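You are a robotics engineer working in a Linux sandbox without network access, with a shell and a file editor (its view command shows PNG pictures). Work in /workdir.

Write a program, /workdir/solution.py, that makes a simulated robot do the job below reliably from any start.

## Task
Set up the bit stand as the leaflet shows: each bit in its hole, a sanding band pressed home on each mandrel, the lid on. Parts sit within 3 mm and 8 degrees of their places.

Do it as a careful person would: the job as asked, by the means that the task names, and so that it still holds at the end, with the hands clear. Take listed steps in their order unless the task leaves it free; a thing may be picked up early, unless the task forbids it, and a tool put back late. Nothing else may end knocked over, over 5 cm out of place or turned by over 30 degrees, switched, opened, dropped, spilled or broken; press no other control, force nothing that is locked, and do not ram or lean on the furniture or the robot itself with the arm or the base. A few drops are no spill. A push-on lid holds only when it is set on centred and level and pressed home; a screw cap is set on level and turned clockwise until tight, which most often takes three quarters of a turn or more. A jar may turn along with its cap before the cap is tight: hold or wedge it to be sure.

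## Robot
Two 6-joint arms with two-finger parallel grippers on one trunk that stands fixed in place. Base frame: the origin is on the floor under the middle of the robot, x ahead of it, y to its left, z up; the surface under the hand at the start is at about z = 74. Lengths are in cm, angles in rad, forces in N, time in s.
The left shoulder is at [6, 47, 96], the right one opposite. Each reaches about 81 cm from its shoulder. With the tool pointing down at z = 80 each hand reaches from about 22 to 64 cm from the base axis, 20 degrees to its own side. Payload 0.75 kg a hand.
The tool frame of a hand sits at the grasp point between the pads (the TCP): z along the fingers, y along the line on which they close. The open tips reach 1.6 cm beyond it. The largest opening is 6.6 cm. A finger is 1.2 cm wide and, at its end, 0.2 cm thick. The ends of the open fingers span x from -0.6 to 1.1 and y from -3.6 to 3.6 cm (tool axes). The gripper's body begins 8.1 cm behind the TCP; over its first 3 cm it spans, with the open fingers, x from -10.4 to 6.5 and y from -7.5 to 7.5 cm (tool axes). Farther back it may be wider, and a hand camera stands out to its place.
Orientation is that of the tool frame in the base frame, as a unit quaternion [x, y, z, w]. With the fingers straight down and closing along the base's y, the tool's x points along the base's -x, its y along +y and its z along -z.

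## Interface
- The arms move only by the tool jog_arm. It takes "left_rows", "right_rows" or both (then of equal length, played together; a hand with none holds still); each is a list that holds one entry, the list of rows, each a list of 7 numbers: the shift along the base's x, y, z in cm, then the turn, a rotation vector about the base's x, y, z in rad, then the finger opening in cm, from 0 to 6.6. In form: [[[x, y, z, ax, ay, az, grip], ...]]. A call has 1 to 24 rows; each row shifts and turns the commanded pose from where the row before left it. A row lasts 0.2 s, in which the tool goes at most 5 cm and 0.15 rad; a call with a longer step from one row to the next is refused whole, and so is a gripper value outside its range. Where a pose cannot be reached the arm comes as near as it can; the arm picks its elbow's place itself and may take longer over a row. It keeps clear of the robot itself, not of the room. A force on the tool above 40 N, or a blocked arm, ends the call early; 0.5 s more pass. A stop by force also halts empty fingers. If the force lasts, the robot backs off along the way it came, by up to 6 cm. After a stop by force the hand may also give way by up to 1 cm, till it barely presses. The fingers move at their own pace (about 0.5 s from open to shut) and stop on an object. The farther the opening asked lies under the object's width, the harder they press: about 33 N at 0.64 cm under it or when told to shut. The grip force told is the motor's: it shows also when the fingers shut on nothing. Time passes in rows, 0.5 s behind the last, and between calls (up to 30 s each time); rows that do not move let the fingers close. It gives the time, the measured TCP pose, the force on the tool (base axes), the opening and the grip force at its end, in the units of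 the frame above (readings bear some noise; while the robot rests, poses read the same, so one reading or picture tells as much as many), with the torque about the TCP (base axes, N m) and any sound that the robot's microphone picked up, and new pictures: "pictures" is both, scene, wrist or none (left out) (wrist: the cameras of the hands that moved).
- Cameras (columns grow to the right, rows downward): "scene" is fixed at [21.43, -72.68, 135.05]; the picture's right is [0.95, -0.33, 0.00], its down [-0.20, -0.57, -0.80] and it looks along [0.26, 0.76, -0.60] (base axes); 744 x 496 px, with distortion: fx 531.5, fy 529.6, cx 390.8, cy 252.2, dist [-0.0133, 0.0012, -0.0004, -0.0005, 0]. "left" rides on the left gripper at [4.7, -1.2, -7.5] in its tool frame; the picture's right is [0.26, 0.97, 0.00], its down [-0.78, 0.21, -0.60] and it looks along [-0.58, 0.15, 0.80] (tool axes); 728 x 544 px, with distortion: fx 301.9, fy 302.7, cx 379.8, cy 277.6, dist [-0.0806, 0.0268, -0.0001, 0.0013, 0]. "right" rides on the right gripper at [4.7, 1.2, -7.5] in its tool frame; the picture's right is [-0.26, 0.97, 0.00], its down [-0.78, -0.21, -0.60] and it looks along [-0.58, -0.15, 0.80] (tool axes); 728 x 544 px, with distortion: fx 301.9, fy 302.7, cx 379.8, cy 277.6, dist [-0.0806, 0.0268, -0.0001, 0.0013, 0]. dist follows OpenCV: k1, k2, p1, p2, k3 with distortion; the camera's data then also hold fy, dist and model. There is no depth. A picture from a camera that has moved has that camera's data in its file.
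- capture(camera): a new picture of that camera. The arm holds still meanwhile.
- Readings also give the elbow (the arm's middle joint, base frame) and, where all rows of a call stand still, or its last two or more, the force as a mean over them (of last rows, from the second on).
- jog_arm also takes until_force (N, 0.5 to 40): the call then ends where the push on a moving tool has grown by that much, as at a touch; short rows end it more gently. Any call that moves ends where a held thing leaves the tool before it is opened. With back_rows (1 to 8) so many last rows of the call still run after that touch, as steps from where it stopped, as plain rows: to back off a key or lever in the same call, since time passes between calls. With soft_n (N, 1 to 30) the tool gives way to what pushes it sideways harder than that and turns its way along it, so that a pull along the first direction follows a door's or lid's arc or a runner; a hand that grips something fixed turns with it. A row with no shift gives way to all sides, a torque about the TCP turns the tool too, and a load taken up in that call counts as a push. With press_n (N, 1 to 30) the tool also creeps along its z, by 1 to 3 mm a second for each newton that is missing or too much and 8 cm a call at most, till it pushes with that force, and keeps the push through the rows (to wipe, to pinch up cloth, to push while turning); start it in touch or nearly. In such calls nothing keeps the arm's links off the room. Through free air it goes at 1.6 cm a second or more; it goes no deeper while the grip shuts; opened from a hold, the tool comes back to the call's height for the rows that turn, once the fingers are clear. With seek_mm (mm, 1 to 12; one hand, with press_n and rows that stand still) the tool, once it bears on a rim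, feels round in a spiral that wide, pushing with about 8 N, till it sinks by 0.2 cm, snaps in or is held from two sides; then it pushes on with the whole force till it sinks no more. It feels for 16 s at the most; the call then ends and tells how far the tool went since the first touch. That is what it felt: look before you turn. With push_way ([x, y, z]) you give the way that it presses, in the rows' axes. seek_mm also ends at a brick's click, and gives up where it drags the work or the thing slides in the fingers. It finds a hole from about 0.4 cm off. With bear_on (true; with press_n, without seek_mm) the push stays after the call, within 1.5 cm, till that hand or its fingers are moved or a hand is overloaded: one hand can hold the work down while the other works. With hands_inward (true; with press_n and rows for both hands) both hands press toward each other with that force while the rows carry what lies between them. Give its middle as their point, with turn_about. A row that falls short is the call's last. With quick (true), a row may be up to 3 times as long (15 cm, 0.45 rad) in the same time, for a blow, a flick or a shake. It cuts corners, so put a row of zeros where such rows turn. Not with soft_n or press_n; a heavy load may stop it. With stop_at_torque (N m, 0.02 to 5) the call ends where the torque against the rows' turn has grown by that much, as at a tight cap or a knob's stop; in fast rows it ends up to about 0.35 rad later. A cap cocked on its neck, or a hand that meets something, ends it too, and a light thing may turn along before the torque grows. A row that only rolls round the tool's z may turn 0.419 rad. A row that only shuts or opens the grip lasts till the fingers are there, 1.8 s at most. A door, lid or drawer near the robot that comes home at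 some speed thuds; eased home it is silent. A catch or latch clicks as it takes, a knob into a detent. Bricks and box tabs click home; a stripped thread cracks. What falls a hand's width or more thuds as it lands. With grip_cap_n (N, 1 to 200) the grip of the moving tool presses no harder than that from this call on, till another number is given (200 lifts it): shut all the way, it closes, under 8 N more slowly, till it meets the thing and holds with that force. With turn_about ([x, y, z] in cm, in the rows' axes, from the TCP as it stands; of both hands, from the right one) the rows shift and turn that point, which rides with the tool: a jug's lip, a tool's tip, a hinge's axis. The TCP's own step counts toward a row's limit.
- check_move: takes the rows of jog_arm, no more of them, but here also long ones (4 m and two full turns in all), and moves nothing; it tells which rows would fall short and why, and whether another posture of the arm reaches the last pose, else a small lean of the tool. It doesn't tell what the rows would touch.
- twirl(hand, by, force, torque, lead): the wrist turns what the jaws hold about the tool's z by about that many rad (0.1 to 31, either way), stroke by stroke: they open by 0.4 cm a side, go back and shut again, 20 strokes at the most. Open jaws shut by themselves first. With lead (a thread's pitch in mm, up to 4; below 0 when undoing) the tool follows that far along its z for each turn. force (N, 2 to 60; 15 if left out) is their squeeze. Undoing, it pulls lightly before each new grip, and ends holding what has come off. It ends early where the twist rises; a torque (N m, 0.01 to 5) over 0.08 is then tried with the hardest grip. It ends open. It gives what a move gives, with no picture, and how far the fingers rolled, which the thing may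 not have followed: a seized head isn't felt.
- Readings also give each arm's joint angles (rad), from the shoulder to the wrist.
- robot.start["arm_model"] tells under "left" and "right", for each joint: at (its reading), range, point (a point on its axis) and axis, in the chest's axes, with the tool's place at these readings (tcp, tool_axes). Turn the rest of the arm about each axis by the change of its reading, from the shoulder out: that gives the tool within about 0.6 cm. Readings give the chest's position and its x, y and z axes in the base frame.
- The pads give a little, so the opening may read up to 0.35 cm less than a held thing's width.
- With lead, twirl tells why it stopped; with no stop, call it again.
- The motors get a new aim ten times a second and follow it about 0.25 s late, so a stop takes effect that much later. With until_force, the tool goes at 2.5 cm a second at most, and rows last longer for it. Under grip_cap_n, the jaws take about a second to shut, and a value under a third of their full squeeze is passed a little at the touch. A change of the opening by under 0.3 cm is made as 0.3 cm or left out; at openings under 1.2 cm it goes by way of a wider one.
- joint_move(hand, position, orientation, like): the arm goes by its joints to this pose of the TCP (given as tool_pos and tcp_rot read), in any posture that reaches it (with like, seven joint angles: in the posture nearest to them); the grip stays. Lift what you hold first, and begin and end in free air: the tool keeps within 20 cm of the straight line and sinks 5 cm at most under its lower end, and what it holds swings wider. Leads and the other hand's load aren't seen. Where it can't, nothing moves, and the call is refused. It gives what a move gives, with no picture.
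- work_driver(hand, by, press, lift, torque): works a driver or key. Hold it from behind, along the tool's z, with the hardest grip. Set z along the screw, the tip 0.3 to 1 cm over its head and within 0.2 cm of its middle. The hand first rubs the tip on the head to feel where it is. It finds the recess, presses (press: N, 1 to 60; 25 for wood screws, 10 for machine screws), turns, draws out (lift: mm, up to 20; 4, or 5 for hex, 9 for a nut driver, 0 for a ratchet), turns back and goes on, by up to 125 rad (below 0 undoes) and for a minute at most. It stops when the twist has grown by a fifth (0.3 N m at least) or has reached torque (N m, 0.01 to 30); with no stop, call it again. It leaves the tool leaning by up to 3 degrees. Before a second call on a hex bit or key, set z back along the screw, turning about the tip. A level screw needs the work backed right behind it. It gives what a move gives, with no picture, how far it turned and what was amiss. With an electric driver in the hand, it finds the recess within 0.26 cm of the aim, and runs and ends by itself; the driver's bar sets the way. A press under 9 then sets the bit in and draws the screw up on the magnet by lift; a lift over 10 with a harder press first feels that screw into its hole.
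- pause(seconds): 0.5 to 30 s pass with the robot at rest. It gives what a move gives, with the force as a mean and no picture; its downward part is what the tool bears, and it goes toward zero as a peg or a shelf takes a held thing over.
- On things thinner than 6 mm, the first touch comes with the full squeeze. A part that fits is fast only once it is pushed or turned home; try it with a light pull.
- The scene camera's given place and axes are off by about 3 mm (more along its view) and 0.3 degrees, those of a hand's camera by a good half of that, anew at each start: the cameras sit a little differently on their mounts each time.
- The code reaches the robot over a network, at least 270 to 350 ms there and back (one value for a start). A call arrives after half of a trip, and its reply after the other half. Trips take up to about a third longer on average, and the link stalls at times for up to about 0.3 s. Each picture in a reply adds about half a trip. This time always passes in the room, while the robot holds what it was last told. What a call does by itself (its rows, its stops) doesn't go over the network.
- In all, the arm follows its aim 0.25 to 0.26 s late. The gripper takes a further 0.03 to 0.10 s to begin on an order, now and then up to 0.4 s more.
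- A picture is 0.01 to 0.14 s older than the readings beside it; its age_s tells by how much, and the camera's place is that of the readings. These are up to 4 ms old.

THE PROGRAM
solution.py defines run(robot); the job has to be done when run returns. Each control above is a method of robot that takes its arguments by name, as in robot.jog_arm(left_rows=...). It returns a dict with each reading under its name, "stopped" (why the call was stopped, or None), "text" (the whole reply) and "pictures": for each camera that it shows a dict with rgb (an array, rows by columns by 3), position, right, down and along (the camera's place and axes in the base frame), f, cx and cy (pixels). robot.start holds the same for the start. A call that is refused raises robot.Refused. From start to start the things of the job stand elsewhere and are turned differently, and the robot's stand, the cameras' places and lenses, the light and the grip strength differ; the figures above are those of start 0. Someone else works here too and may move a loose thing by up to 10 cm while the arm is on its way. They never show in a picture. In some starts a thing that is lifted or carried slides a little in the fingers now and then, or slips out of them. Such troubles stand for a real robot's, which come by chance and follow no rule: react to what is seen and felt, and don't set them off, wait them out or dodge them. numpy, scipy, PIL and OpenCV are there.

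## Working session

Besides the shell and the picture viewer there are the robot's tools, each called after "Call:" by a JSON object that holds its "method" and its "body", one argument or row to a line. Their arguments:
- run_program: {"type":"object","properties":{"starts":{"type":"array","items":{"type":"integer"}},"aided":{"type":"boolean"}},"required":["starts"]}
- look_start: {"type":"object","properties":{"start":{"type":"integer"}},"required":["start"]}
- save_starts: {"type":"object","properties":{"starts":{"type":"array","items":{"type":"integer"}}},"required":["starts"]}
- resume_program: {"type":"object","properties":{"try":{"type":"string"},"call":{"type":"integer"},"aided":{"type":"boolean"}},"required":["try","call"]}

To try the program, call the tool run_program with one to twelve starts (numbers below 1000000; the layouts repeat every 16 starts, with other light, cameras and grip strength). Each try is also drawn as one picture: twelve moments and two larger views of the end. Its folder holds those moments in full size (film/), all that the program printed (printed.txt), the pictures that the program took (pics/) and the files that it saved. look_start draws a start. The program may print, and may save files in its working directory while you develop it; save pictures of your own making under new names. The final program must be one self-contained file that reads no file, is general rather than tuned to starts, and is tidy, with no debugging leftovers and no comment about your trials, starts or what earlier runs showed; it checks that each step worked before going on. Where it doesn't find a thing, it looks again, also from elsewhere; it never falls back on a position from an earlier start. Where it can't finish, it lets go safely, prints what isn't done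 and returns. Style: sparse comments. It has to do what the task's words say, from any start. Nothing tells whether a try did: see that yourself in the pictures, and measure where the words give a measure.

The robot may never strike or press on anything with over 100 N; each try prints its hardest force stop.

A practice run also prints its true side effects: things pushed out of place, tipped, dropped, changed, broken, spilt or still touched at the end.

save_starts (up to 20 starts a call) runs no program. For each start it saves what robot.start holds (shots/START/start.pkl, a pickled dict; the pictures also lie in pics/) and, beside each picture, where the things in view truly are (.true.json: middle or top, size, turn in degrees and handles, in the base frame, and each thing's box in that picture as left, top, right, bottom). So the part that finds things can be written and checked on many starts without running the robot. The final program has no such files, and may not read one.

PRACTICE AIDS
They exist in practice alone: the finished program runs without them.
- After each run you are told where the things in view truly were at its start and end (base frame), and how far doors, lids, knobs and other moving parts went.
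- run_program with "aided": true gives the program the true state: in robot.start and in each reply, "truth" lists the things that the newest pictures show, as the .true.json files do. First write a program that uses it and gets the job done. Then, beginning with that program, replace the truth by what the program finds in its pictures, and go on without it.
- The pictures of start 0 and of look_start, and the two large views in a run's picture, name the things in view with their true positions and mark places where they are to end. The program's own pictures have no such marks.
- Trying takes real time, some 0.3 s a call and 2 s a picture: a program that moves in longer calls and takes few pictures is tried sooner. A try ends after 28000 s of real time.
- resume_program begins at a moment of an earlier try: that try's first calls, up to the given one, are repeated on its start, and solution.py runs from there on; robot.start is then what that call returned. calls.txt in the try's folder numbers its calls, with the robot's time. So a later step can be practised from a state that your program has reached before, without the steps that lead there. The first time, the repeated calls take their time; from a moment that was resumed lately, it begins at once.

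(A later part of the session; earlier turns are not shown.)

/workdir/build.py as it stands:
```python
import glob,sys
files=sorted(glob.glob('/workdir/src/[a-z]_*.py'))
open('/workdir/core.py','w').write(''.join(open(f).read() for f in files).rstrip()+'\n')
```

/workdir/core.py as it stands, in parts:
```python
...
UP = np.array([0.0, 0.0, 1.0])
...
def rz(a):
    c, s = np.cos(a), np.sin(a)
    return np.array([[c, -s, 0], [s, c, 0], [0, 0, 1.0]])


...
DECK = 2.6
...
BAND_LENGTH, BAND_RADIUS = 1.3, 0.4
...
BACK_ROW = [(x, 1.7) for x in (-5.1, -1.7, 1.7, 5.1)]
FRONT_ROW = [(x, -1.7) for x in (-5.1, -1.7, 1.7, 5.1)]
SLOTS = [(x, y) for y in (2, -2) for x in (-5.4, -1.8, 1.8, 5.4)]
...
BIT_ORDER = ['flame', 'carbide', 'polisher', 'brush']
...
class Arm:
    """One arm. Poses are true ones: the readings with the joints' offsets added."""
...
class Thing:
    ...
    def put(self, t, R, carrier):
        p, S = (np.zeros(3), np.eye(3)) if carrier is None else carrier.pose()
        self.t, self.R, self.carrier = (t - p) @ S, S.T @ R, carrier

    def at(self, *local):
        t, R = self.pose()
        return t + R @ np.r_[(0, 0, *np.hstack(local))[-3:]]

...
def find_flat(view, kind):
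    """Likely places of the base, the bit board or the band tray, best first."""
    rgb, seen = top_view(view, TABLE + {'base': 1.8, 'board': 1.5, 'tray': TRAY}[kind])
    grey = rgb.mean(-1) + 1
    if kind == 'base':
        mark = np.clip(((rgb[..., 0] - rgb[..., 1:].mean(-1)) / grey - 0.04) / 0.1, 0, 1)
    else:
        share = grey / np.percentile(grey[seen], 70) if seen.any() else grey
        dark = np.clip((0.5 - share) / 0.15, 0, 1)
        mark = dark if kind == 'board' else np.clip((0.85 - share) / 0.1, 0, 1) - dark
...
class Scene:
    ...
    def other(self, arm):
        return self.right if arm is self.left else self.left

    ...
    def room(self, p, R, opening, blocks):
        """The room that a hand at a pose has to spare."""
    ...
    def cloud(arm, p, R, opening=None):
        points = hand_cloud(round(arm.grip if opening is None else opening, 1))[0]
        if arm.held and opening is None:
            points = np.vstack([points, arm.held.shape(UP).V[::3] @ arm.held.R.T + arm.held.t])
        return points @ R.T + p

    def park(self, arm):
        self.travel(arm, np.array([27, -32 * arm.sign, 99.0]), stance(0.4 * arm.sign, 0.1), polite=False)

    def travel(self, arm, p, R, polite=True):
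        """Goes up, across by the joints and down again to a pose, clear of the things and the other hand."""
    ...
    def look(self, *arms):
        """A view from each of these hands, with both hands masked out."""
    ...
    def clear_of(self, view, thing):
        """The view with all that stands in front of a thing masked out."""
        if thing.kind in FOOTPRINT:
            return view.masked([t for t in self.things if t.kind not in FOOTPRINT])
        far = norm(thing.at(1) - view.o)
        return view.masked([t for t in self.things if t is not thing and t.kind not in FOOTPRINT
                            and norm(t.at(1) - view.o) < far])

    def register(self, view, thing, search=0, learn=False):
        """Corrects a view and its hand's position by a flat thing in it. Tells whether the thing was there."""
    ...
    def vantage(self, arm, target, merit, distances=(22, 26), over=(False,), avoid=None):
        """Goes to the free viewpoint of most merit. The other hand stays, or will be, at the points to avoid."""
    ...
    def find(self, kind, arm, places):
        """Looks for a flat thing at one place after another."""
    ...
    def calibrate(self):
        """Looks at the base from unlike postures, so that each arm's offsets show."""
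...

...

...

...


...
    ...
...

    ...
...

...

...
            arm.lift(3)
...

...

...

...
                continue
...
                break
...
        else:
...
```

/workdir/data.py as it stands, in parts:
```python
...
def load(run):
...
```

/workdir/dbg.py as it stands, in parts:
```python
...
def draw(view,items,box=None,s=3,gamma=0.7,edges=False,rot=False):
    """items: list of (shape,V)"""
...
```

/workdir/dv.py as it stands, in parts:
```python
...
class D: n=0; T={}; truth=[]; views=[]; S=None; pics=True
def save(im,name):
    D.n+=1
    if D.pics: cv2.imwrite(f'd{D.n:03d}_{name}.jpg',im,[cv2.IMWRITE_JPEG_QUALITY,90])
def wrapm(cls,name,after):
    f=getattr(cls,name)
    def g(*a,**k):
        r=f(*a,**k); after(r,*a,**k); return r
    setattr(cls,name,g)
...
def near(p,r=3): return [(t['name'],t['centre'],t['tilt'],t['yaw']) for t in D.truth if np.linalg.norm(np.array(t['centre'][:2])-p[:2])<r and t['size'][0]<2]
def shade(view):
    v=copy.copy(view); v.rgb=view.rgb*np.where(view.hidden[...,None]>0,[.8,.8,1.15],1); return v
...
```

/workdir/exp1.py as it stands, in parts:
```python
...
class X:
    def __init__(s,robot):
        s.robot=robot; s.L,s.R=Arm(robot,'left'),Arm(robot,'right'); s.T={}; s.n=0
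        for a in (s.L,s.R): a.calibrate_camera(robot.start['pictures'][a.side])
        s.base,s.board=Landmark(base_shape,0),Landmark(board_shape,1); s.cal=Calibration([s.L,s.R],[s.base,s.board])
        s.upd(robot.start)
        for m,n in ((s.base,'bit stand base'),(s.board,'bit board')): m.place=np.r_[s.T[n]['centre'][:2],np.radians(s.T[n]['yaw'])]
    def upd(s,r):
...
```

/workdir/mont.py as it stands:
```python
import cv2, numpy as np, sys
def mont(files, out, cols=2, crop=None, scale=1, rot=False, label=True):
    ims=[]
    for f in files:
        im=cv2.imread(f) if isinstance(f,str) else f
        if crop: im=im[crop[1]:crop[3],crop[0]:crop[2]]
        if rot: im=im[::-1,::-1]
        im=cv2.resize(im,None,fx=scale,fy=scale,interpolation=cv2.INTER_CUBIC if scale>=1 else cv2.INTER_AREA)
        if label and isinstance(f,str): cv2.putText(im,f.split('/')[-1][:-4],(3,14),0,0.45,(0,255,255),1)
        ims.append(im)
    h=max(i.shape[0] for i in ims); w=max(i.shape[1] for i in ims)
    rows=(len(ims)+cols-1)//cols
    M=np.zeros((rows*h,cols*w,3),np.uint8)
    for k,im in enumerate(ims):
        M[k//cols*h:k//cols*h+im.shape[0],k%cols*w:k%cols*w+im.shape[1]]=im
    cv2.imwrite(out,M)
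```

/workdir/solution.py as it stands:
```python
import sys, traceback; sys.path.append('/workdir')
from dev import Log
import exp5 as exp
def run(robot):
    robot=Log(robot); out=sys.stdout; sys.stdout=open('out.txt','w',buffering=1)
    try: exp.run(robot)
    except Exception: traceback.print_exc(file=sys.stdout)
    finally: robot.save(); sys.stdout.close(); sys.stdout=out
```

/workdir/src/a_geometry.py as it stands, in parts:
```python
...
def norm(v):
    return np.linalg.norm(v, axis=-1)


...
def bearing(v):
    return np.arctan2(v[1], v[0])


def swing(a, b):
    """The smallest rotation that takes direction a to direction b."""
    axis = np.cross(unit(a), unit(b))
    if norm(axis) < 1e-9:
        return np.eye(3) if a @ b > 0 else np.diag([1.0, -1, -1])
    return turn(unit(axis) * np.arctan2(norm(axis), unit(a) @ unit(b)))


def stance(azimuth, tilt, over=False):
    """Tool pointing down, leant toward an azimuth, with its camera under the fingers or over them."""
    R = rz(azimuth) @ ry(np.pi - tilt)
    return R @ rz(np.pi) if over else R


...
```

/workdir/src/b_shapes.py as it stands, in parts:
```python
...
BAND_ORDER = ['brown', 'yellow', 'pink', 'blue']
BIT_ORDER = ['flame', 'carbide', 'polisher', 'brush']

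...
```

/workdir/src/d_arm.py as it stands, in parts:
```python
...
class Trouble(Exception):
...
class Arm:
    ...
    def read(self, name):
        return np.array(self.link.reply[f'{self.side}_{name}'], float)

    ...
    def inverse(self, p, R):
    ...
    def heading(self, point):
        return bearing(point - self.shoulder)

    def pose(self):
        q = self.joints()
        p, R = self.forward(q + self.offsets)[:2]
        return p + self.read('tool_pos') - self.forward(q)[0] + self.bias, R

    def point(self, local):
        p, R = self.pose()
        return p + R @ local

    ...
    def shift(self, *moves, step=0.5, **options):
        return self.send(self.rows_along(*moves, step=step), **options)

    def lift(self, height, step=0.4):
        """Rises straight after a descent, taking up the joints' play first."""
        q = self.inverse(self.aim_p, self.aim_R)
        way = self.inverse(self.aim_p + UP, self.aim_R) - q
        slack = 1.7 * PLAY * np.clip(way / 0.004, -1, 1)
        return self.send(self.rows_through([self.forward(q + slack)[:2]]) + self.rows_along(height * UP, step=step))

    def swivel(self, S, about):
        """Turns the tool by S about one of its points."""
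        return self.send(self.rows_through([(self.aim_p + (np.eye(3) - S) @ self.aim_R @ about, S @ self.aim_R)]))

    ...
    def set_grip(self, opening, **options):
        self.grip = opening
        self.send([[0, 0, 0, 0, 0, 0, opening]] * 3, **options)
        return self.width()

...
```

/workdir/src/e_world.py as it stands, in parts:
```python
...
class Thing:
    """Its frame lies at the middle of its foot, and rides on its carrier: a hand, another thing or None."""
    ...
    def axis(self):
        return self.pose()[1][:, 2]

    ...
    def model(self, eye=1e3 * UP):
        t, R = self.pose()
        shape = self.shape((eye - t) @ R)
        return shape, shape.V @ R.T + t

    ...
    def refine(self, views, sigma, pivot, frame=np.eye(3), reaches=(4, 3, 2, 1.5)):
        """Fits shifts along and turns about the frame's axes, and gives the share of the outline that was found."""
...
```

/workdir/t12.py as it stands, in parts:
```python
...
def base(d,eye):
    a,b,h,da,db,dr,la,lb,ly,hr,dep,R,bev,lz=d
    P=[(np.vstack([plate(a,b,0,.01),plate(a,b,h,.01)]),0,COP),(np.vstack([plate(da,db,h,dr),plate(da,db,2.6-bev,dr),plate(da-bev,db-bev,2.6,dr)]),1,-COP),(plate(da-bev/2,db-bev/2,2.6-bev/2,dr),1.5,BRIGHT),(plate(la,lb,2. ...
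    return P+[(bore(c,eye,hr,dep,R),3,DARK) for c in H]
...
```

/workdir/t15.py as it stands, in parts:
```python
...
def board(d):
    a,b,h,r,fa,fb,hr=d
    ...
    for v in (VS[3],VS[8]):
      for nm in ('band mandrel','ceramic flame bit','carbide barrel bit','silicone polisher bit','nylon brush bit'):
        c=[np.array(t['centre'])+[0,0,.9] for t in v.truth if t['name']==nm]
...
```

```bash
cd /workdir && cat > src/h_handling.py <<'E'
# ---------------------------------------------------------------- picking and placing

GRIP_HEIGHT = {'mandrel': 3.1, 'flame': 3.1, 'carbide': 3.15, 'polisher': 2.9, 'brush': 3.5}
LENGTH = {'mandrel': 4.0, 'flame': 4.2, 'carbide': 4.1, 'polisher': 4.3, 'brush': 4.22, 'band': BAND_LENGTH, 'lid': 5.8}
BORE_DEPTH = 1.4


class Grasp:
    """A tool orientation, and a point of the thing (its own axes) that a point of the tool is to meet."""

    def __init__(self, arm, thing, R, on_thing, on_tool, opening, cost):
        self.arm, self.thing, self.R, self.opening, self.cost = arm, thing, R, opening, cost
        self.on_thing, self.on_tool = np.array(on_thing, float), np.array(on_tool, float)

    def p(self):
        return self.thing.at(self.on_thing) - self.R @ self.on_tool

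    def in_hand(self):
        t, R = self.thing.pose()
        return (t - self.p()) @ self.R, self.R.T @ R


class Handler(Scene):
    def grasps(self, arm, thing):
        out = arm.heading(thing.at(0))
        if thing.axis()[2] > 0.7:
            for turned, tilt in itertools.product(np.arange(-1.05, 1.06, 0.15), np.arange(0.2, 1.0, 0.08)):
                yield Grasp(arm, thing, stance(out + turned, tilt), GRIP_HEIGHT[thing.kind] * UP, [0.42, 0, 1.55], 2.0,
                            0.2 * abs(turned) + 0.6 * abs(tilt - 0.5))

    def placings(self, arm, thing, t, R, goal):
        """Hand poses that stand a thing, held at t and R, on a goal; each with its cost."""
        for flip in (1, -1) if thing.kind == 'band' else (1,):
            S = swing(flip * R[:, 2], UP)
            foot = t + (flip < 0) * BAND_LENGTH * R[:, 2]
            if S[2, 2] < -0.3:
                for turned in np.arange(-0.9, 0.91, 0.15):
                    tool = rz(arm.heading(goal) + turned - bearing(S[:, 2])) @ S
                    ease = arm.ease(goal - tool @ foot, tool)
                    if ease > 0:
                        yield 1 - ease + 0.25 * abs(turned), goal - tool @ foot, tool

    def best_placing(self, arm, thing, t, R, goal, blocks):
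        for cost, p, tool in sorted(self.placings(arm, thing, t, R, goal), key=lambda c: c[0]):
            if self.room(p, tool, 1.6, blocks) > 0:
                return cost, p, tool
        return None

    def plan(self, thing, goal, arms):
        """The cheapest grasp that one hand can both take and set down on the goal."""
        blocks, best, known = self.blocks([thing]), (np.inf, None), {}
        options = [(g.cost + 1 - ease, g) for arm in arms for g in self.grasps(arm, thing)
                   for ease in [min(arm.ease(g.p() + h * UP, g.R) for h in (0, 4))] if ease > 0]
        for cost, grasp in sorted(options, key=lambda c: c[0]):
            if cost < best[0] and self.room(grasp.p(), grasp.R, grasp.opening, blocks) > 0:
                t, R = grasp.in_hand()
                key = grasp.arm, *np.round(R[:, 2], 1)
                if key not in known:
                    known[key] = self.best_placing(grasp.arm, thing, t, R, goal, blocks)
                if known[key] and cost + known[key][0] < best[0]:
                    grasp.placing = known[key][1:]
                    best = cost + known[key][0], grasp
        return best[1]

    def sight_before_grasp(self, grasp, search):
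        arm, thing = grasp.arm, grasp.thing
        view = self.look(arm)[0]
        if thing.carrier and not self.register(view, thing.carrier, search, search > 0):
            raise Trouble(f'the {thing.carrier} has moved')
        if search and thing.refine([self.clear_of(view, thing)], [0.03, 0.03, 0.01, 0.03, 0.03, 0], 0.7) < 0.15:
            raise Trouble(f'the {thing} is not where it was')

    def pick(self, grasp):
        arm, thing = grasp.arm, grasp.thing
        arm.grip = grasp.opening
        self.travel(arm, grasp.p() + 4.5 * UP, grasp.R)
        self.sight_before_grasp(grasp, 14)
        over = thing.at(LENGTH[thing.kind])[2] + 0.4 - thing.at(grasp.on_thing)[2]
        arm.land(grasp.on_tool, thing.at(grasp.on_thing) + over * UP, 0.15)
        self.sight_before_grasp(grasp, 0)
        arm.land(grasp.on_tool, thing.at(grasp.on_thing) + over * UP, 0.08)
        arm.shift((thing.at(grasp.on_thing) - arm.point(grasp.on_tool)) * UP)
        arm.land(grasp.on_tool, thing.at(grasp.on_thing), 0.12, 3)
        arm.set_grip(0, grip_cap_n=12)
        arm.set_grip(0)
        width = arm.set_grip(0, grip_cap_n=200)
        if width < 0.2:
            arm.set_grip(grasp.opening)
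            arm.lift(3)
            raise Trouble(f'the fingers missed the {thing}')
        thing.put(*thing.pose(), arm)
        thing.t[1] -= (thing.t + thing.R @ grasp.on_thing)[1]
        thing.sunk, arm.held = 0.0, thing
        arm.lift(2.5)

    def watch(self, arm, p, R, point):
        """Brings the other hand's camera to where it sees, from the side, what a hand does at a point."""
        avoid = np.vstack([self.cloud(arm, p + h * UP, R, 1.6) for h in (0, 4, 8)])
        self.vantage(self.other(arm), point, lambda p, S, ray, d: abs(ray @ R[:, 1]) - 0.025 * d - 3 * max(0.5 + ray[2], 0),
                     (19, 21, 23, 26, 30), avoid=avoid)

    def inspect(self, arm, search=0):
        """Measures the held thing against the base with both cameras."""
        views = [v for v in self.look(arm, self.other(arm)) if self.register(v, self.base, search)]
        if len(views) < 2:
            raise Trouble('the base is not where it was')
        thing = arm.held
        views = [self.clear_of(v, thing) for v in views]
        return thing.refine(views, [0.15, 0.05, 0.15, 0.06, 0.1, 0.06], GRIP_HEIGHT[thing.kind], arm.pose()[1],
                            (8, 6, 4, 3, 2, 1.5) if search else (4, 3, 2, 1.5))

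    def insert(self, arm, hole):
        thing = arm.held
        mouth = lambda: self.base.at(hole, DECK)
        _, p, R = self.best_placing(arm, thing, thing.t, thing.R, mouth(), self.blocks())
        self.travel(arm, p + 2.5 * UP, R)
        self.inspect(arm, 12)
        for _ in range(6):
            if thing.axis()[2] < np.cos(0.03):
                arm.swivel(swing(thing.axis(), UP), thing.t)
            arm.land(thing.t, mouth() + 0.5 * UP, 0.15)
            self.inspect(arm)
            if thing.axis()[2] < np.cos(0.05):
                continue
            arm.land(thing.t, mouth() + 0.3 * UP, 0.05)
            arm.shift(-(thing.at(0) - mouth() + 0.4)[2] * UP, step=0.25)
            self.inspect(arm)
            off = thing.at(0) - mouth()
            if off[2] < -0.15 and norm(off[:2]) < 0.12:
                break
            arm.lift(0.8)
        else:
            raise Trouble(f'the {thing} does not go into its hole')
        arm.shift(-(off[2] + BORE_DEPTH - 0.4) * UP, step=0.25)
        thing.sunk = 0.8
        self.inspect(arm)
        arm.set_grip(1.6)
        arm.held, thing.sunk = None, BORE_DEPTH
        thing.put(mouth() - BORE_DEPTH * UP, np.eye(3), self.base)
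        arm.lift(2.5)


E
python build.py; cat >> dv.py <<'E'
def refined(r,thing,views,*a,**k):
    arm=thing.carrier if isinstance(thing.carrier,Arm) else None
    print('   refine',thing,'%.2f'%r,'axis',thing.axis(),'t',thing.t, ('R',thing.R[:,2],'w',arm.width(),'F',arm.read('contact_force')) if arm else '','#%d'%(D.n+1))
    box=int(np.clip(LENGTH.get(thing.kind,4)*20,40,80)) if thing.kind!='lid' else 280
    save(np.hstack([dbg.draw(shade(v),[thing.model(v.o)],box,240/box,rot=True) for v in views]),str(thing).replace(' ','_'))
wrapm(Thing,'refine',refined)
def landed(r,arm,local,goal,*a,**k): print('   land',r,(arm.point(local)-goal)*10,'calls',len(arm.link.robot.log)-D.calls)
_land=Arm.land
def land(arm,*a,**k): D.calls=len(arm.link.robot.log); return _land(arm,*a,**k)
Arm.land=land; wrapm(Arm,'land',landed)
def reg(r,S,view,thing,*a,**k):
    if not r: print(' NOT registered',view.arm.side,thing); save(dbg.draw(shade(view),[thing.model(view.o)],None,1,rot=True),'unreg')
    elif D.verbose: print('   reg',view.arm.side,thing,'bias',view.arm.bias*10)
D.verbose=False
wrapm(Scene,'register',reg)
wrapm(Arm,'set_grip',lambda r,arm,o,**k:print('   grip',o,k,r,arm.read('grasp_force')))
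def stopd(r,link,**k):
    if r: print('   STOP',r)
    if 'heard' in link.reply['text'] or 'sound' in link.reply['text']: print('   SOUND',[l for l in link.reply['text'].split('\n') if 'heard' in l or 'sound' in l])
wrapm(Link,'jog',stopd)
E
cat > exp5.py <<'E'
from dv import *
NAMES={'band mandrel':'mandrel','ceramic flame bit':'flame','carbide barrel bit':'carbide','silicone polisher bit':'polisher','nylon brush bit':'brush'}
def setup(robot):
    S=Handler(robot); S.calibrate()
    S.find('tray',S.right,[(50,-25),(48,-15),(48,-35)])
    S.find('board',S.left,[(51,31),(48,22),(48,40)])
    for t in D.truth:
        if t['name'] in NAMES:
            s=min(SLOTS,key=lambda s:norm(S.board.at(s,0)[:2]-t['centre'][:2]))
            b=Thing(NAMES[t['name']],S.board.at(s,1.0),carrier=S.board); b.sunk=1.4; S.things.append(b)
    return S
def run(robot):
    S=setup(robot); D.verbose=True
    for kind,hole in [('mandrel',h) for h in BACK_ROW[:2]]+list(zip(BIT_ORDER,FRONT_ROW)):
        print('=====',kind,len(robot.log))
        b=[t for t in S.things if t.kind==kind and t.carrier is S.board][0]
        g=S.plan(b,S.base.at(hole,DECK),[S.left]); print('pick q',S.left.inverse(g.p(),g.R),'place q',S.left.inverse(*g.placing),'tilt %.2f'%np.arccos(-g.R[2,2]))
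        S.watch(g.arm,*g.placing,S.base.at(hole,DECK+1))
        S.pick(g); S.insert(g.arm,hole)
        S.look(S.left,S.right); print('TRUTH',near(S.base.at(hole,DECK)),S.base.at(hole,DECK),D.T['bit board']['centre'],D.T['bit stand base']['centre'])
E
```

```text
(no output)
```

Call:
{"method": "run_program", "body": {
  "starts": [14],
  "aided": true
}}

```text
start 14: the program ran to its end; ended at 618 s after 214 calls; force stops 0; side effects: fb mandrel1 is still touched; picture: runs/020_start14/film.png
truly, at the start (base frame, cm): bit stand base middle [48.9, 0.5, 75.3], turned 7.0 degrees; ceramic flame bit middle [51.1, 24.6, 77.1], turned -90.0 degrees; carbide barrel bit middle [47.1, 31.9, 77.0], turned -90.0 degrees; silicone polisher bit middle [47.0, 21.1, 77.2], turned -90.0 degrees; nylon brush bit middle [51.0, 28.3, 77.1], turned -90.0 degrees; band mandrel middle [47.1, 28.3, 77.0], turned -90.0 degrees; band mandrel middle [47.1, 24.7, 77.0], turned -90.0 degrees; band mandrel middle [51.1, 31.8, 77.0], turned -90.0 degrees; band mandrel middle [51.1, 21.0, 77.0], turned -90.0 degrees; bit stand lid middle [53.7, -26.8, 77.7], turned -89.0 degrees; brown sanding band middle [48.0, -10.4, 74.4], turned -33.0 degrees; pink sanding band middle [39.7, -14.9, 74.4], turned 84.0 degrees; blue sanding band middle [42.1, -11.9, 74.4], turned -117.0 degrees; bit board middle [49.1, 26.4, 75.2], turned -90.0 degrees; band board middle [50.7, -26.9, 74.6], turned -89.0 degrees
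truly, at the end (base frame, cm): bit stand base middle [48.9, 0.5, 75.3], turned 7.0 degrees; ceramic flame bit middle [50.9, 24.6, 77.1], turned -91.0 degrees; carbide barrel bit middle [47.0, 31.9, 77.0], turned -91.0 degrees; silicone polisher bit middle [46.8, 21.2, 77.2], turned -91.0 degrees; nylon brush bit middle [50.9, 28.3, 77.1], turned -91.0 degrees; band mandrel middle [43.6, 1.6, 77.0], turned -120.0 degrees; band mandrel middle [47.0, 1.9, 79.6], turned -118.0 degrees; band mandrel middle [51.0, 31.8, 77.0], turned -91.0 degrees; band mandrel middle [50.8, 21.1, 77.0], turned -91.0 degrees; bit stand lid middle [56.7, -23.9, 77.6], turned -81.0 degrees; brown sanding band middle [48.0, -10.4, 74.4], turned -33.0 degrees; yellow sanding band middle [49.9, -38.6, 74.4], turned -15.0 degrees; pink sanding band middle [39.7, -14.9, 74.4], turned 84.0 degrees; blue sanding band middle [42.1, -11.9, 74.4], turned -117.0 degrees; band board middle [50.7, -26.9, 74.6], turned -89.0 degrees; bit board middle [48.9, 26.5, 75.2], turned -91.0 degrees
```

```bash
cd /workdir && cat $(ls -d runs/* | tail -1)/out.txt | cut -c1-200 | head -90
```

```text
===== mandrel 64
pick q [ 0.43  0.45  1.92 -0.    0.49  0.  ] place q [ 0.89  0.8   1.19 -0.    0.87  0.  ] tilt 0.28
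   reg left board bias [ 1.18 -1.39  3.24]
   refine mandrel 0.69 axis [ 0.02 -0.02  1.  ] t [1.8 2.  1. ]  #1
   land True [-0.44  1.29 -0.6 ] calls 2
   reg left board bias [ 1.68 -0.47  2.27]
   land True [ 0.53 -0.02 -0.48] calls 6
   land True [-0.04 -0.99  0.55] calls 0
   grip 0 {'grip_cap_n': 12} 0.48 14.2
   grip 0 {} 0.48 14.0
   grip 0 {'grip_cap_n': 200} 0.44 33.3
   reg left base bias [-0.53 -1.42 -0.13]
   reg right base bias [ 0.77 -0.72  0.  ]
   refine mandrel 0.89 axis [-0.    0.01  1.  ] t [1.26 0.03 4.42] ('R', array([-0.29, -0.01, -0.96]), 'w', 0.46, 'F', array([-0.8,  0.9,  1.7])) #2
   land True [0.49 0.59 0.45] calls 2
   reg left base bias [-0.1  -1.04 -0.1 ]
   reg right base bias [ 0.59 -0.75  0.13]
   refine mandrel 0.80 axis [0.   0.02 1.  ] t [1.26 0.01 4.41] ('R', array([-0.29, -0.  , -0.96]), 'w', 0.46, 'F', array([ 1.3, -0.6,  1.5])) #3
   land True [ 0.05 -0.13  0.34] calls 10
   reg left base bias [-0.1  -0.96 -0.34]
   reg right base bias [ 0.5  -0.59  0.27]
   refine mandrel 0.68 axis [-0.    0.02  1.  ] t [1.25 0.   4.39] ('R', array([-0.28, -0.  , -0.96]), 'w', 0.46, 'F', array([-0.1,  2.1,  3.7])) #4
   land True [-0.21  0.23  1.05] calls 4
   reg left base bias [-0.31 -1.27 -0.27]
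   reg right base bias [ 0.55 -0.6   0.36]
   refine mandrel 0.81 axis [-0.02  0.04  1.  ] t [1.25 0.01 4.4 ] ('R', array([-0.28, -0.  , -0.96]), 'w', 0.46, 'F', array([ 0.6, -0.5,  3.1])) #5
   land True [-0.08 -0.   -0.65] calls 3
   reg left base bias [-0.19 -1.01 -0.23]
   reg right base bias [ 0.57 -0.5   0.29]
   refine mandrel 0.69 axis [-0.03  0.05  1.  ] t [1.21 0.01 4.38] ('R', array([-0.27, -0.  , -0.96]), 'w', 0.46, 'F', array([ 0.9, -1.3,  2.5])) #6
   land True [ 1.14 -0.33 -0.22] calls 2
   reg left base bias [-0.3  -1.09 -0.32]
   reg right base bias [ 0.56 -0.5   0.38]
   refine mandrel 0.83 axis [-0.05  0.04  1.  ] t [1.17 0.02 4.32] ('R', array([-0.25, -0.01, -0.97]), 'w', 0.46, 'F', array([0. , 0.4, 1.7])) #7
   land True [-1.    0.45 -0.82] calls 3
   reg left base bias [-0.37 -1.16 -0.25]
   reg right base bias [ 0.56 -0.52  0.4 ]
   refine mandrel 0.74 axis [ 0.02 -0.02  1.  ] t [1.2  0.01 4.29] ('R', array([-0.26, -0.01, -0.97]), 'w', 0.46, 'F', array([ 2.9, -2.6,  1.8])) #8
   land True [ 0.26 -0.13 -0.66] calls 4
   reg left base bias [-0.23 -0.79 -0.15]
   reg right base bias [ 0.55 -0.53  0.32]
   refine mandrel 0.62 axis [-0.03  0.02  1.  ] t [1.08 0.03 4.26] ('R', array([-0.21, -0.02, -0.98]), 'w', 0.46, 'F', array([-0.7,  1. ,  2.5])) #9
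   reg left base bias [-0.37 -0.84 -0.1 ]
   reg right base bias [ 0.64 -0.46  0.23]
   refine mandrel 0.69 axis [-0.05  0.04  1.  ] t [1.03 0.03 4.24] ('R', array([-0.19, -0.02, -0.98]), 'w', 0.46, 'F', array([ 2.2, -0.9,  1.7])) #10
   grip 1.6 {} 1.56 0.0
TRUTH [('band mandrel', [43.6, 1.6, 77.0], 1, -120.0)] [42.93  1.55 76.6 ] [49.1, 26.4, 75.2] [48.9, 0.5, 75.3]
===== mandrel 130
pick q [ 0.5   0.49  1.85 -0.    0.52  0.  ] place q [ 0.84  0.87  1.06 -0.    0.94  0.  ] tilt 0.28
   reg left board bias [ 0.36 -0.69  1.67]
   refine mandrel 0.75 axis [-0. -0.  1.] t [-1.81  2.    1.  ]  #11
   land True [-0.04  0.72 -0.47] calls 1
   reg left board bias [ 0.59 -0.13  1.57]
   land True [0.1  0.74 0.93] calls 3
   land True [ 0.05 -0.82  0.36] calls 0
   grip 0 {'grip_cap_n': 12} 0.49 14.9
   grip 0 {} 0.49 14.2
   grip 0 {'grip_cap_n': 200} 0.45 32.4
   reg left base bias [-0.86 -1.53 -0.13]
   reg right base bias [-1.83 -0.02  4.63]
   refine mandrel 0.90 axis [ 0.01 -0.02  1.  ] t [1.47 0.02 4.32] ('R', array([-0.3 , -0.01, -0.95]), 'w', 0.45, 'F', array([0.2, 0.1, 2.3])) #12
   land True [-0.87  0.18 -0.89] calls 7
   reg left base bias [-0.81 -1.23 -0.37]
   reg right base bias [ 0.3   0.38 -0.34]
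   refine mandrel 0.63 axis [ 0.   -0.01  1.  ] t [1.37 0.03 4.38] ('R', array([-0.28, -0.01, -0.96]), 'w', 0.45, 'F', array([ 2.4, -3.2,  1.6])) #13
   land True [-0.19 -0.2   0.06] calls 0
   reg left base bias [-0.6  -0.95 -0.29]
   reg right base bias [ 0.3   0.34 -0.27]
   refine mandrel 0.58 axis [ 0.01 -0.01  1.  ] t [1.39 0.03 4.41] ('R', array([-0.29, -0.01, -0.96]), 'w', 0.45, 'F', array([ 0.5, -0.3,  1.4])) #14
   land True [0.29 0.76 0.52] calls 0
   reg left base bias [-0.75 -1.25 -0.36]
   reg right base bias [ 0.2   0.36 -0.26]
   refine mandrel 0.71 axis [ 0.02 -0.02  1.  ] t [1.42 0.03 4.39] ('R', array([-0.3 , -0.01, -0.95]), 'w', 0.45, 'F', array([ 1.8, -1.9, -2. ])) #15
   land True [ 0.51 -0.28  1.14] calls 8
   reg left base bias [-0.47 -1.09 -0.32]
   reg right base bias [ 0.23  0.18 -0.35]
   refine mandrel 0.61 axis [ 0. -0.  1.] t [1.38 0.03 4.4 ] ('R', array([-0.3 , -0.01, -0.95]), 'w', 0.45, 'F', array([ 0.9, -0.9,  1.8])) #16
   land True [ 0.89 -0.13 -1.12] calls 0
   reg left base bias [-0.69 -1.3  -0.74]
   reg right base bias [ 0.26  0.23 -0.45]
   refine mandrel 0.74 axis [-0.  0.  1.] t [1.39 0.02 4.36] ('R', array([-0.29, -0.01, -0.96]), 'w', 0.45, 'F', array([ 1.8, -1.9, -3.5])) #17
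   land False [ 1.12 -0.15  2.25] calls 12
   reg left base bias [-0.41 -1.05 -0.06]
   reg right base bias [ 0.32  0.2  -0.3 ]
   refine mandrel 0.58 axis [-0.05  0.06  1.  ] t [1.23 0.01 4.47] ('R', array([-0.25, -0.01, -0.97]), 'w', 0.46, 'F', array([ 0.1, -0.2,  4.6])) #18
   land True [-0.13 -0.08 -0.8 ] calls 3
   reg left base bias [-0.63 -1.27 -0.12]
   reg right base bias [ 0.36  0.14 -0.32]
   refine mandrel 0.67 axis [-0.04  0.03  1.  ] t [1.14 0.04 4.48] ('R', array([-0.22, -0.02, -0.98]), 'w', 0.46, 'F', array([ 4.4, -3. ,  0.3])) #19
   land True [-0.74  0.57 -0.81] calls 5
```

```bash
cd /workdir && cat > show.py <<'E'
import sys,glob
from mont import mont
run=sys.argv[1]; run=sorted(glob.glob('runs/*'+run+'*'))[-1]
f=[glob.glob(f'{run}/d{int(n):03d}_*')[0] for n in sys.argv[2].split(',')]
mont(f,'v/a.png',cols=int(sys.argv[3]) if len(sys.argv)>3 else 2,scale=float(sys.argv[4]) if len(sys.argv)>4 else 1)
E
python show.py 020 3,4,9,10,14,15 2 0.9
```

```text
(no output)
```

View /workdir/v/a.png

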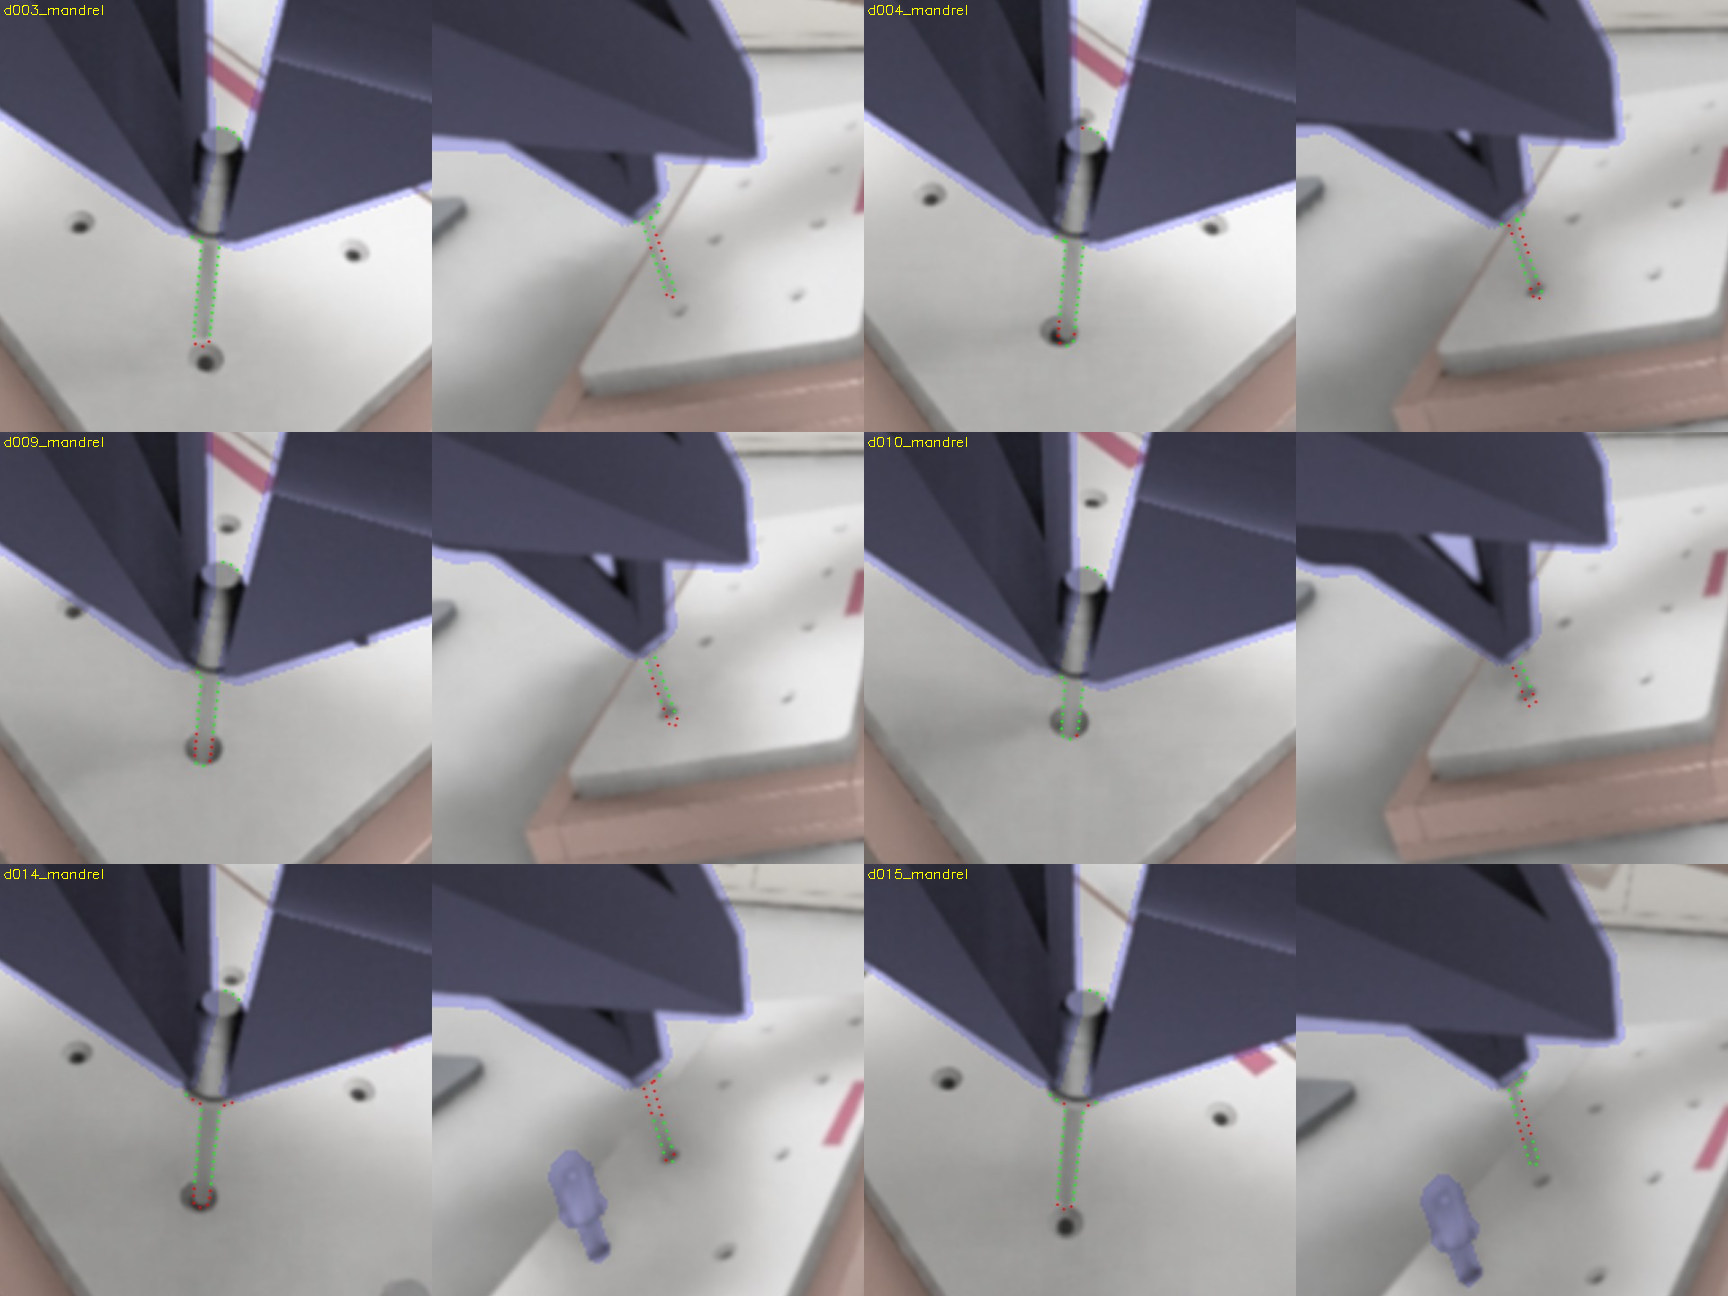

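```bash
cd /workdir && cat > exp6.py <<'E'
from core import *
import pickle
np.set_printoptions(precision=2,suppress=True,linewidth=200)
def run(robot):
    S=Scene(robot); L=S.left; S.park(S.right); rng=np.random.default_rng(1); D={}
    for P,O,f in ((np.array([48,2,82.]),(-.0,.4,False),np.array([1.6,0,4.3])),(np.array([50,2,84.]),(.3,.75,True),np.array([-.2,0,2.1]))):
        h=L.heading(P); R=stance(h+O[0],O[1],O[2]); F=rz(h)
        S.travel(L,P+UP*2-R@f,R)
        for rep in range(7):
            for mode in 'ABCDE':
                g=P+rng.uniform(-.2,.2,3); n0=len(robot.log)
                L.land(f,g,.05); n=len(robot.log)-n0; tr=[(L.point(f)-g)@F]
                back={'A':[0,0,0],'B':[0,.13,0],'C':[.12,.13,0],'D':[.06,.13,0],'E':[.06,.13,0]}[mode]
                for k in range(5):
                    d=np.array([0,0,-.15])+np.array(back)*(k==0)
                    if mode in 'DE': d[:2]-=tr[-1][:2]*(.5 if mode=='D' else 1.)
                    L.shift(F@d); tr.append((L.point(f)-g)@F)
                D.setdefault((O[2],mode),[]).append(np.array(tr)*10); D.setdefault((O[2],'n'),[]).append(n)
    pickle.dump(D,open('D.pkl','wb'))
E
sed -i 's/exp5/exp6/' solution.py
cat > t20.py <<'E'
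import pickle,glob,numpy as np,sys
np.set_printoptions(precision=2,suppress=True,linewidth=200)
D={}
for f in glob.glob(f'runs/{sys.argv[1]}*/D.pkl'):
    for k,v in pickle.load(open(f,'rb')).items(): D.setdefault(k,[]).extend(v)
for k,v in D.items():
    v=np.array(v)
    if k[1]=='n': print(k,v.mean(),v.max()); continue
    print(k,'r',v[:,1:,0].mean(0),v[:,1:,0].std(0),'t',v[:,1:,1].mean(0),v[:,1:,1].std(0),'z',v[:,1:,2].mean(0))
E
```

```text
(no output)
```

Call:
{"method": "run_program", "body": {
  "starts": [14,1],
  "aided": true
}}

```text
start 14: the program ran to its end; ended at 1846 s after 856 calls; force stops 0; side effects: none; picture: runs/021_start14/film.png
truly, at the start (base frame, cm): bit stand base middle [48.9, 0.5, 75.3], turned 7.0 degrees; ceramic flame bit middle [51.1, 24.6, 77.1], turned -90.0 degrees; carbide barrel bit middle [47.1, 31.9, 77.0], turned -90.0 degrees; silicone polisher bit middle [47.0, 21.1, 77.2], turned -90.0 degrees; nylon brush bit middle [51.0, 28.3, 77.1], turned -90.0 degrees; band mandrel middle [47.1, 28.3, 77.0], turned -90.0 degrees; band mandrel middle [47.1, 24.7, 77.0], turned -90.0 degrees; band mandrel middle [51.1, 31.8, 77.0], turned -90.0 degrees; band mandrel middle [51.1, 21.0, 77.0], turned -90.0 degrees; bit stand lid middle [53.7, -26.8, 77.7], turned -89.0 degrees; brown sanding band middle [48.0, -10.4, 74.4], turned -33.0 degrees; pink sanding band middle [39.7, -14.9, 74.4], turned 84.0 degrees; blue sanding band middle [42.1, -11.9, 74.4], turned -117.0 degrees; bit board middle [49.1, 26.4, 75.2], turned -90.0 degrees; band board middle [50.7, -26.9, 74.6], turned -89.0 degrees
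truly, at the end (base frame, cm): bit stand base middle [48.9, 0.5, 75.3], turned 7.0 degrees; ceramic flame bit middle [51.1, 24.6, 77.1], turned -90.0 degrees; carbide barrel bit middle [47.1, 31.9, 77.0], turned -90.0 degrees; silicone polisher bit middle [47.0, 21.1, 77.2], turned -90.0 degrees; nylon brush bit middle [51.0, 28.3, 77.1], turned -90.0 degrees; band mandrel middle [47.1, 28.3, 77.0], turned -90.0 degrees; band mandrel middle [47.1, 24.7, 77.0], turned -90.0 degrees; band mandrel middle [51.1, 31.8, 77.0], turned -90.0 degrees; band mandrel middle [51.1, 21.0, 77.0], turned -90.0 degrees; bit stand lid middle [53.7, -26.8, 77.7], turned -89.0 degrees; brown sanding band middle [48.0, -10.4, 74.4], turned -33.0 degrees; yellow sanding band middle [49.9, -38.6, 74.4], turned -15.0 degrees; pink sanding band middle [39.7, -14.9, 74.4], turned 84.0 degrees; blue sanding band middle [42.1, -11.9, 74.4], turned -117.0 degrees; bit board middle [49.1, 26.4, 75.2], turned -90.0 degrees; bit stand leaflet middle [78.1, 2.7, 87.3], turned -104.0 degrees

start 1: the program ran to its end; ended at 1660 s after 786 calls; force stops 0; side effects: none; picture: runs/021_start1/film.png
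truly, at the start (base frame, cm): bit stand base middle [45.7, 3.4, 75.3], turned 119.0 degrees; ceramic flame bit middle [52.6, 30.5, 77.1], turned -84.0 degrees; carbide barrel bit middle [47.8, 37.2, 77.0], turned -84.0 degrees; silicone polisher bit middle [48.9, 26.5, 77.2], turned -84.0 degrees; nylon brush bit middle [52.1, 34.1, 77.1], turned -84.0 degrees; band mandrel middle [48.2, 33.6, 77.0], turned -84.0 degrees; band mandrel middle [48.6, 30.1, 77.0], turned -84.0 degrees; band mandrel middle [51.8, 37.6, 77.0], turned -84.0 degrees; band mandrel middle [53.0, 26.9, 77.0], turned -84.0 degrees; bit stand lid middle [53.6, -24.8, 77.7], turned 75.0 degrees; brown sanding band middle [57.4, -7.3, 74.4], turned 48.0 degrees; yellow sanding band middle [45.9, -9.4, 74.4], turned 26.0 degrees; pink sanding band middle [33.9, -7.6, 74.4], turned -2.0 degrees; blue sanding band middle [30.9, -34.2, 74.4], turned -70.0 degrees; band board middle [51.0, -21.8, 74.6], turned -90.0 degrees; bit board middle [50.4, 32.1, 75.2], turned -84.0 degrees
truly, at the end (base frame, cm): bit stand base middle [45.7, 3.4, 75.3], turned 119.0 degrees; ceramic flame bit middle [52.6, 30.5, 77.1], turned -84.0 degrees; carbide barrel bit middle [47.8, 37.2, 77.0], turned -84.0 degrees; silicone polisher bit middle [48.9, 26.5, 77.2], turned -84.0 degrees; nylon brush bit middle [52.1, 34.1, 77.1], turned -84.0 degrees; band mandrel middle [48.2, 33.6, 77.0], turned -84.0 degrees; band mandrel middle [48.6, 30.1, 77.0], turned -84.0 degrees; band mandrel middle [51.8, 37.6, 77.0], turned -84.0 degrees; band mandrel middle [53.0, 26.9, 77.0], turned -84.0 degrees; bit stand lid middle [53.6, -24.8, 77.7], turned 75.0 degrees; brown sanding band middle [57.4, -7.3, 74.4], turned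 48.0 degrees; yellow sanding band middle [45.9, -9.4, 74.4], turned 26.0 degrees; pink sanding band middle [33.9, -7.6, 74.4], turned -2.0 degrees; blue sanding band middle [30.9, -34.2, 74.4], turned -70.0 degrees; bit stand leaflet middle [75.6, 8.1, 87.3], turned -86.0 degrees; band board middle [51.0, -21.8, 74.6], turned -90.0 degrees
```

```bash
cd /workdir && cat runs/021*/out.txt; python t20.py 021
```

```text
(False, 'A') r [0.14 0.15 0.08 0.05 0.41] [0.49 0.65 0.67 0.41 0.52] t [-0.3  -0.47 -0.6  -0.6  -0.64] [0.59 0.62 0.61 0.61 0.58] z [-1.07 -1.99 -3.   -3.67 -4.41]
(False, 'n') 7.114285714285714 12
(False, 'B') r [-0.08  0.19  0.17  0.5   0.81] [0.46 0.57 0.67 0.67 0.62] t [-0.25 -0.23 -0.2  -0.21 -0.2 ] [0.44 0.43 0.43 0.42 0.39] z [-0.7  -1.12 -2.07 -2.53 -2.91]
(False, 'C') r [-0.1   0.39  1.09  1.74  2.14] [0.73 0.75 0.77 0.75 0.78] t [-0.09 -0.13 -0.17 -0.17 -0.14] [0.38 0.37 0.4  0.41 0.41] z [-0.63 -0.72 -1.02 -1.15 -1.72]
(False, 'D') r [0.21 0.47 0.75 0.57 0.64] [0.53 0.52 0.49 0.37 0.39] t [ 0.06  0.   -0.05 -0.07 -0.04] [0.38 0.36 0.31 0.38 0.37] z [-0.43 -1.07 -1.75 -2.87 -3.66]
(False, 'E') r [ 0.2   0.26  0.18 -0.13 -0.23] [0.41 0.41 0.54 0.75 0.68] t [-0.39 -0.3  -0.16  0.07  0.08] [0.55 0.36 0.46 0.45 0.43] z [-0.22 -1.14 -2.22 -3.56 -4.41]
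(True, 'A') r [-0.36 -0.39 -0.45 -0.3  -0.35] [0.62 0.5  0.69 0.69 0.66] t [-0.34 -0.38 -0.53 -0.54 -0.52] [0.49 0.56 0.61 0.58 0.55] z [-0.77 -1.66 -3.02 -3.93 -5.64]
(True, 'n') 6.2 12
(True, 'B') r [-0.09 -0.17 -0.13 -0.1  -0.05] [0.37 0.48 0.47 0.47 0.38] t [-0.42 -0.43 -0.52 -0.49 -0.47] [0.52 0.55 0.54 0.55 0.53] z [-0.86 -1.95 -3.06 -4.1  -5.67]
(True, 'C') r [-0.22 -0.03  0.16  0.44  0.54] [0.44 0.6  0.71 0.58 0.65] t [-0.27 -0.45 -0.46 -0.5  -0.51] [0.41 0.29 0.39 0.38 0.4 ] z [-1.52 -2.4  -3.51 -4.47 -5.78]
(True, 'D') r [ 0.02 -0.1  -0.08  0.08  0.2 ] [0.35 0.5  0.51 0.4  0.48] t [-0.56 -0.63 -0.57 -0.58 -0.38] [0.61 0.59 0.5  0.52 0.42] z [-0.77 -2.05 -3.31 -4.45 -5.65]
(True, 'E') r [-0.09 -0.17  0.01 -0.15  0.01] [0.54 0.66 0.56 0.62 0.63] t [-0.48 -0.54 -0.52 -0.17  0.21] [0.32 0.43 0.31 0.49 0.55] z [-1.31 -2.54 -3.68 -5.1  -6.54]
```

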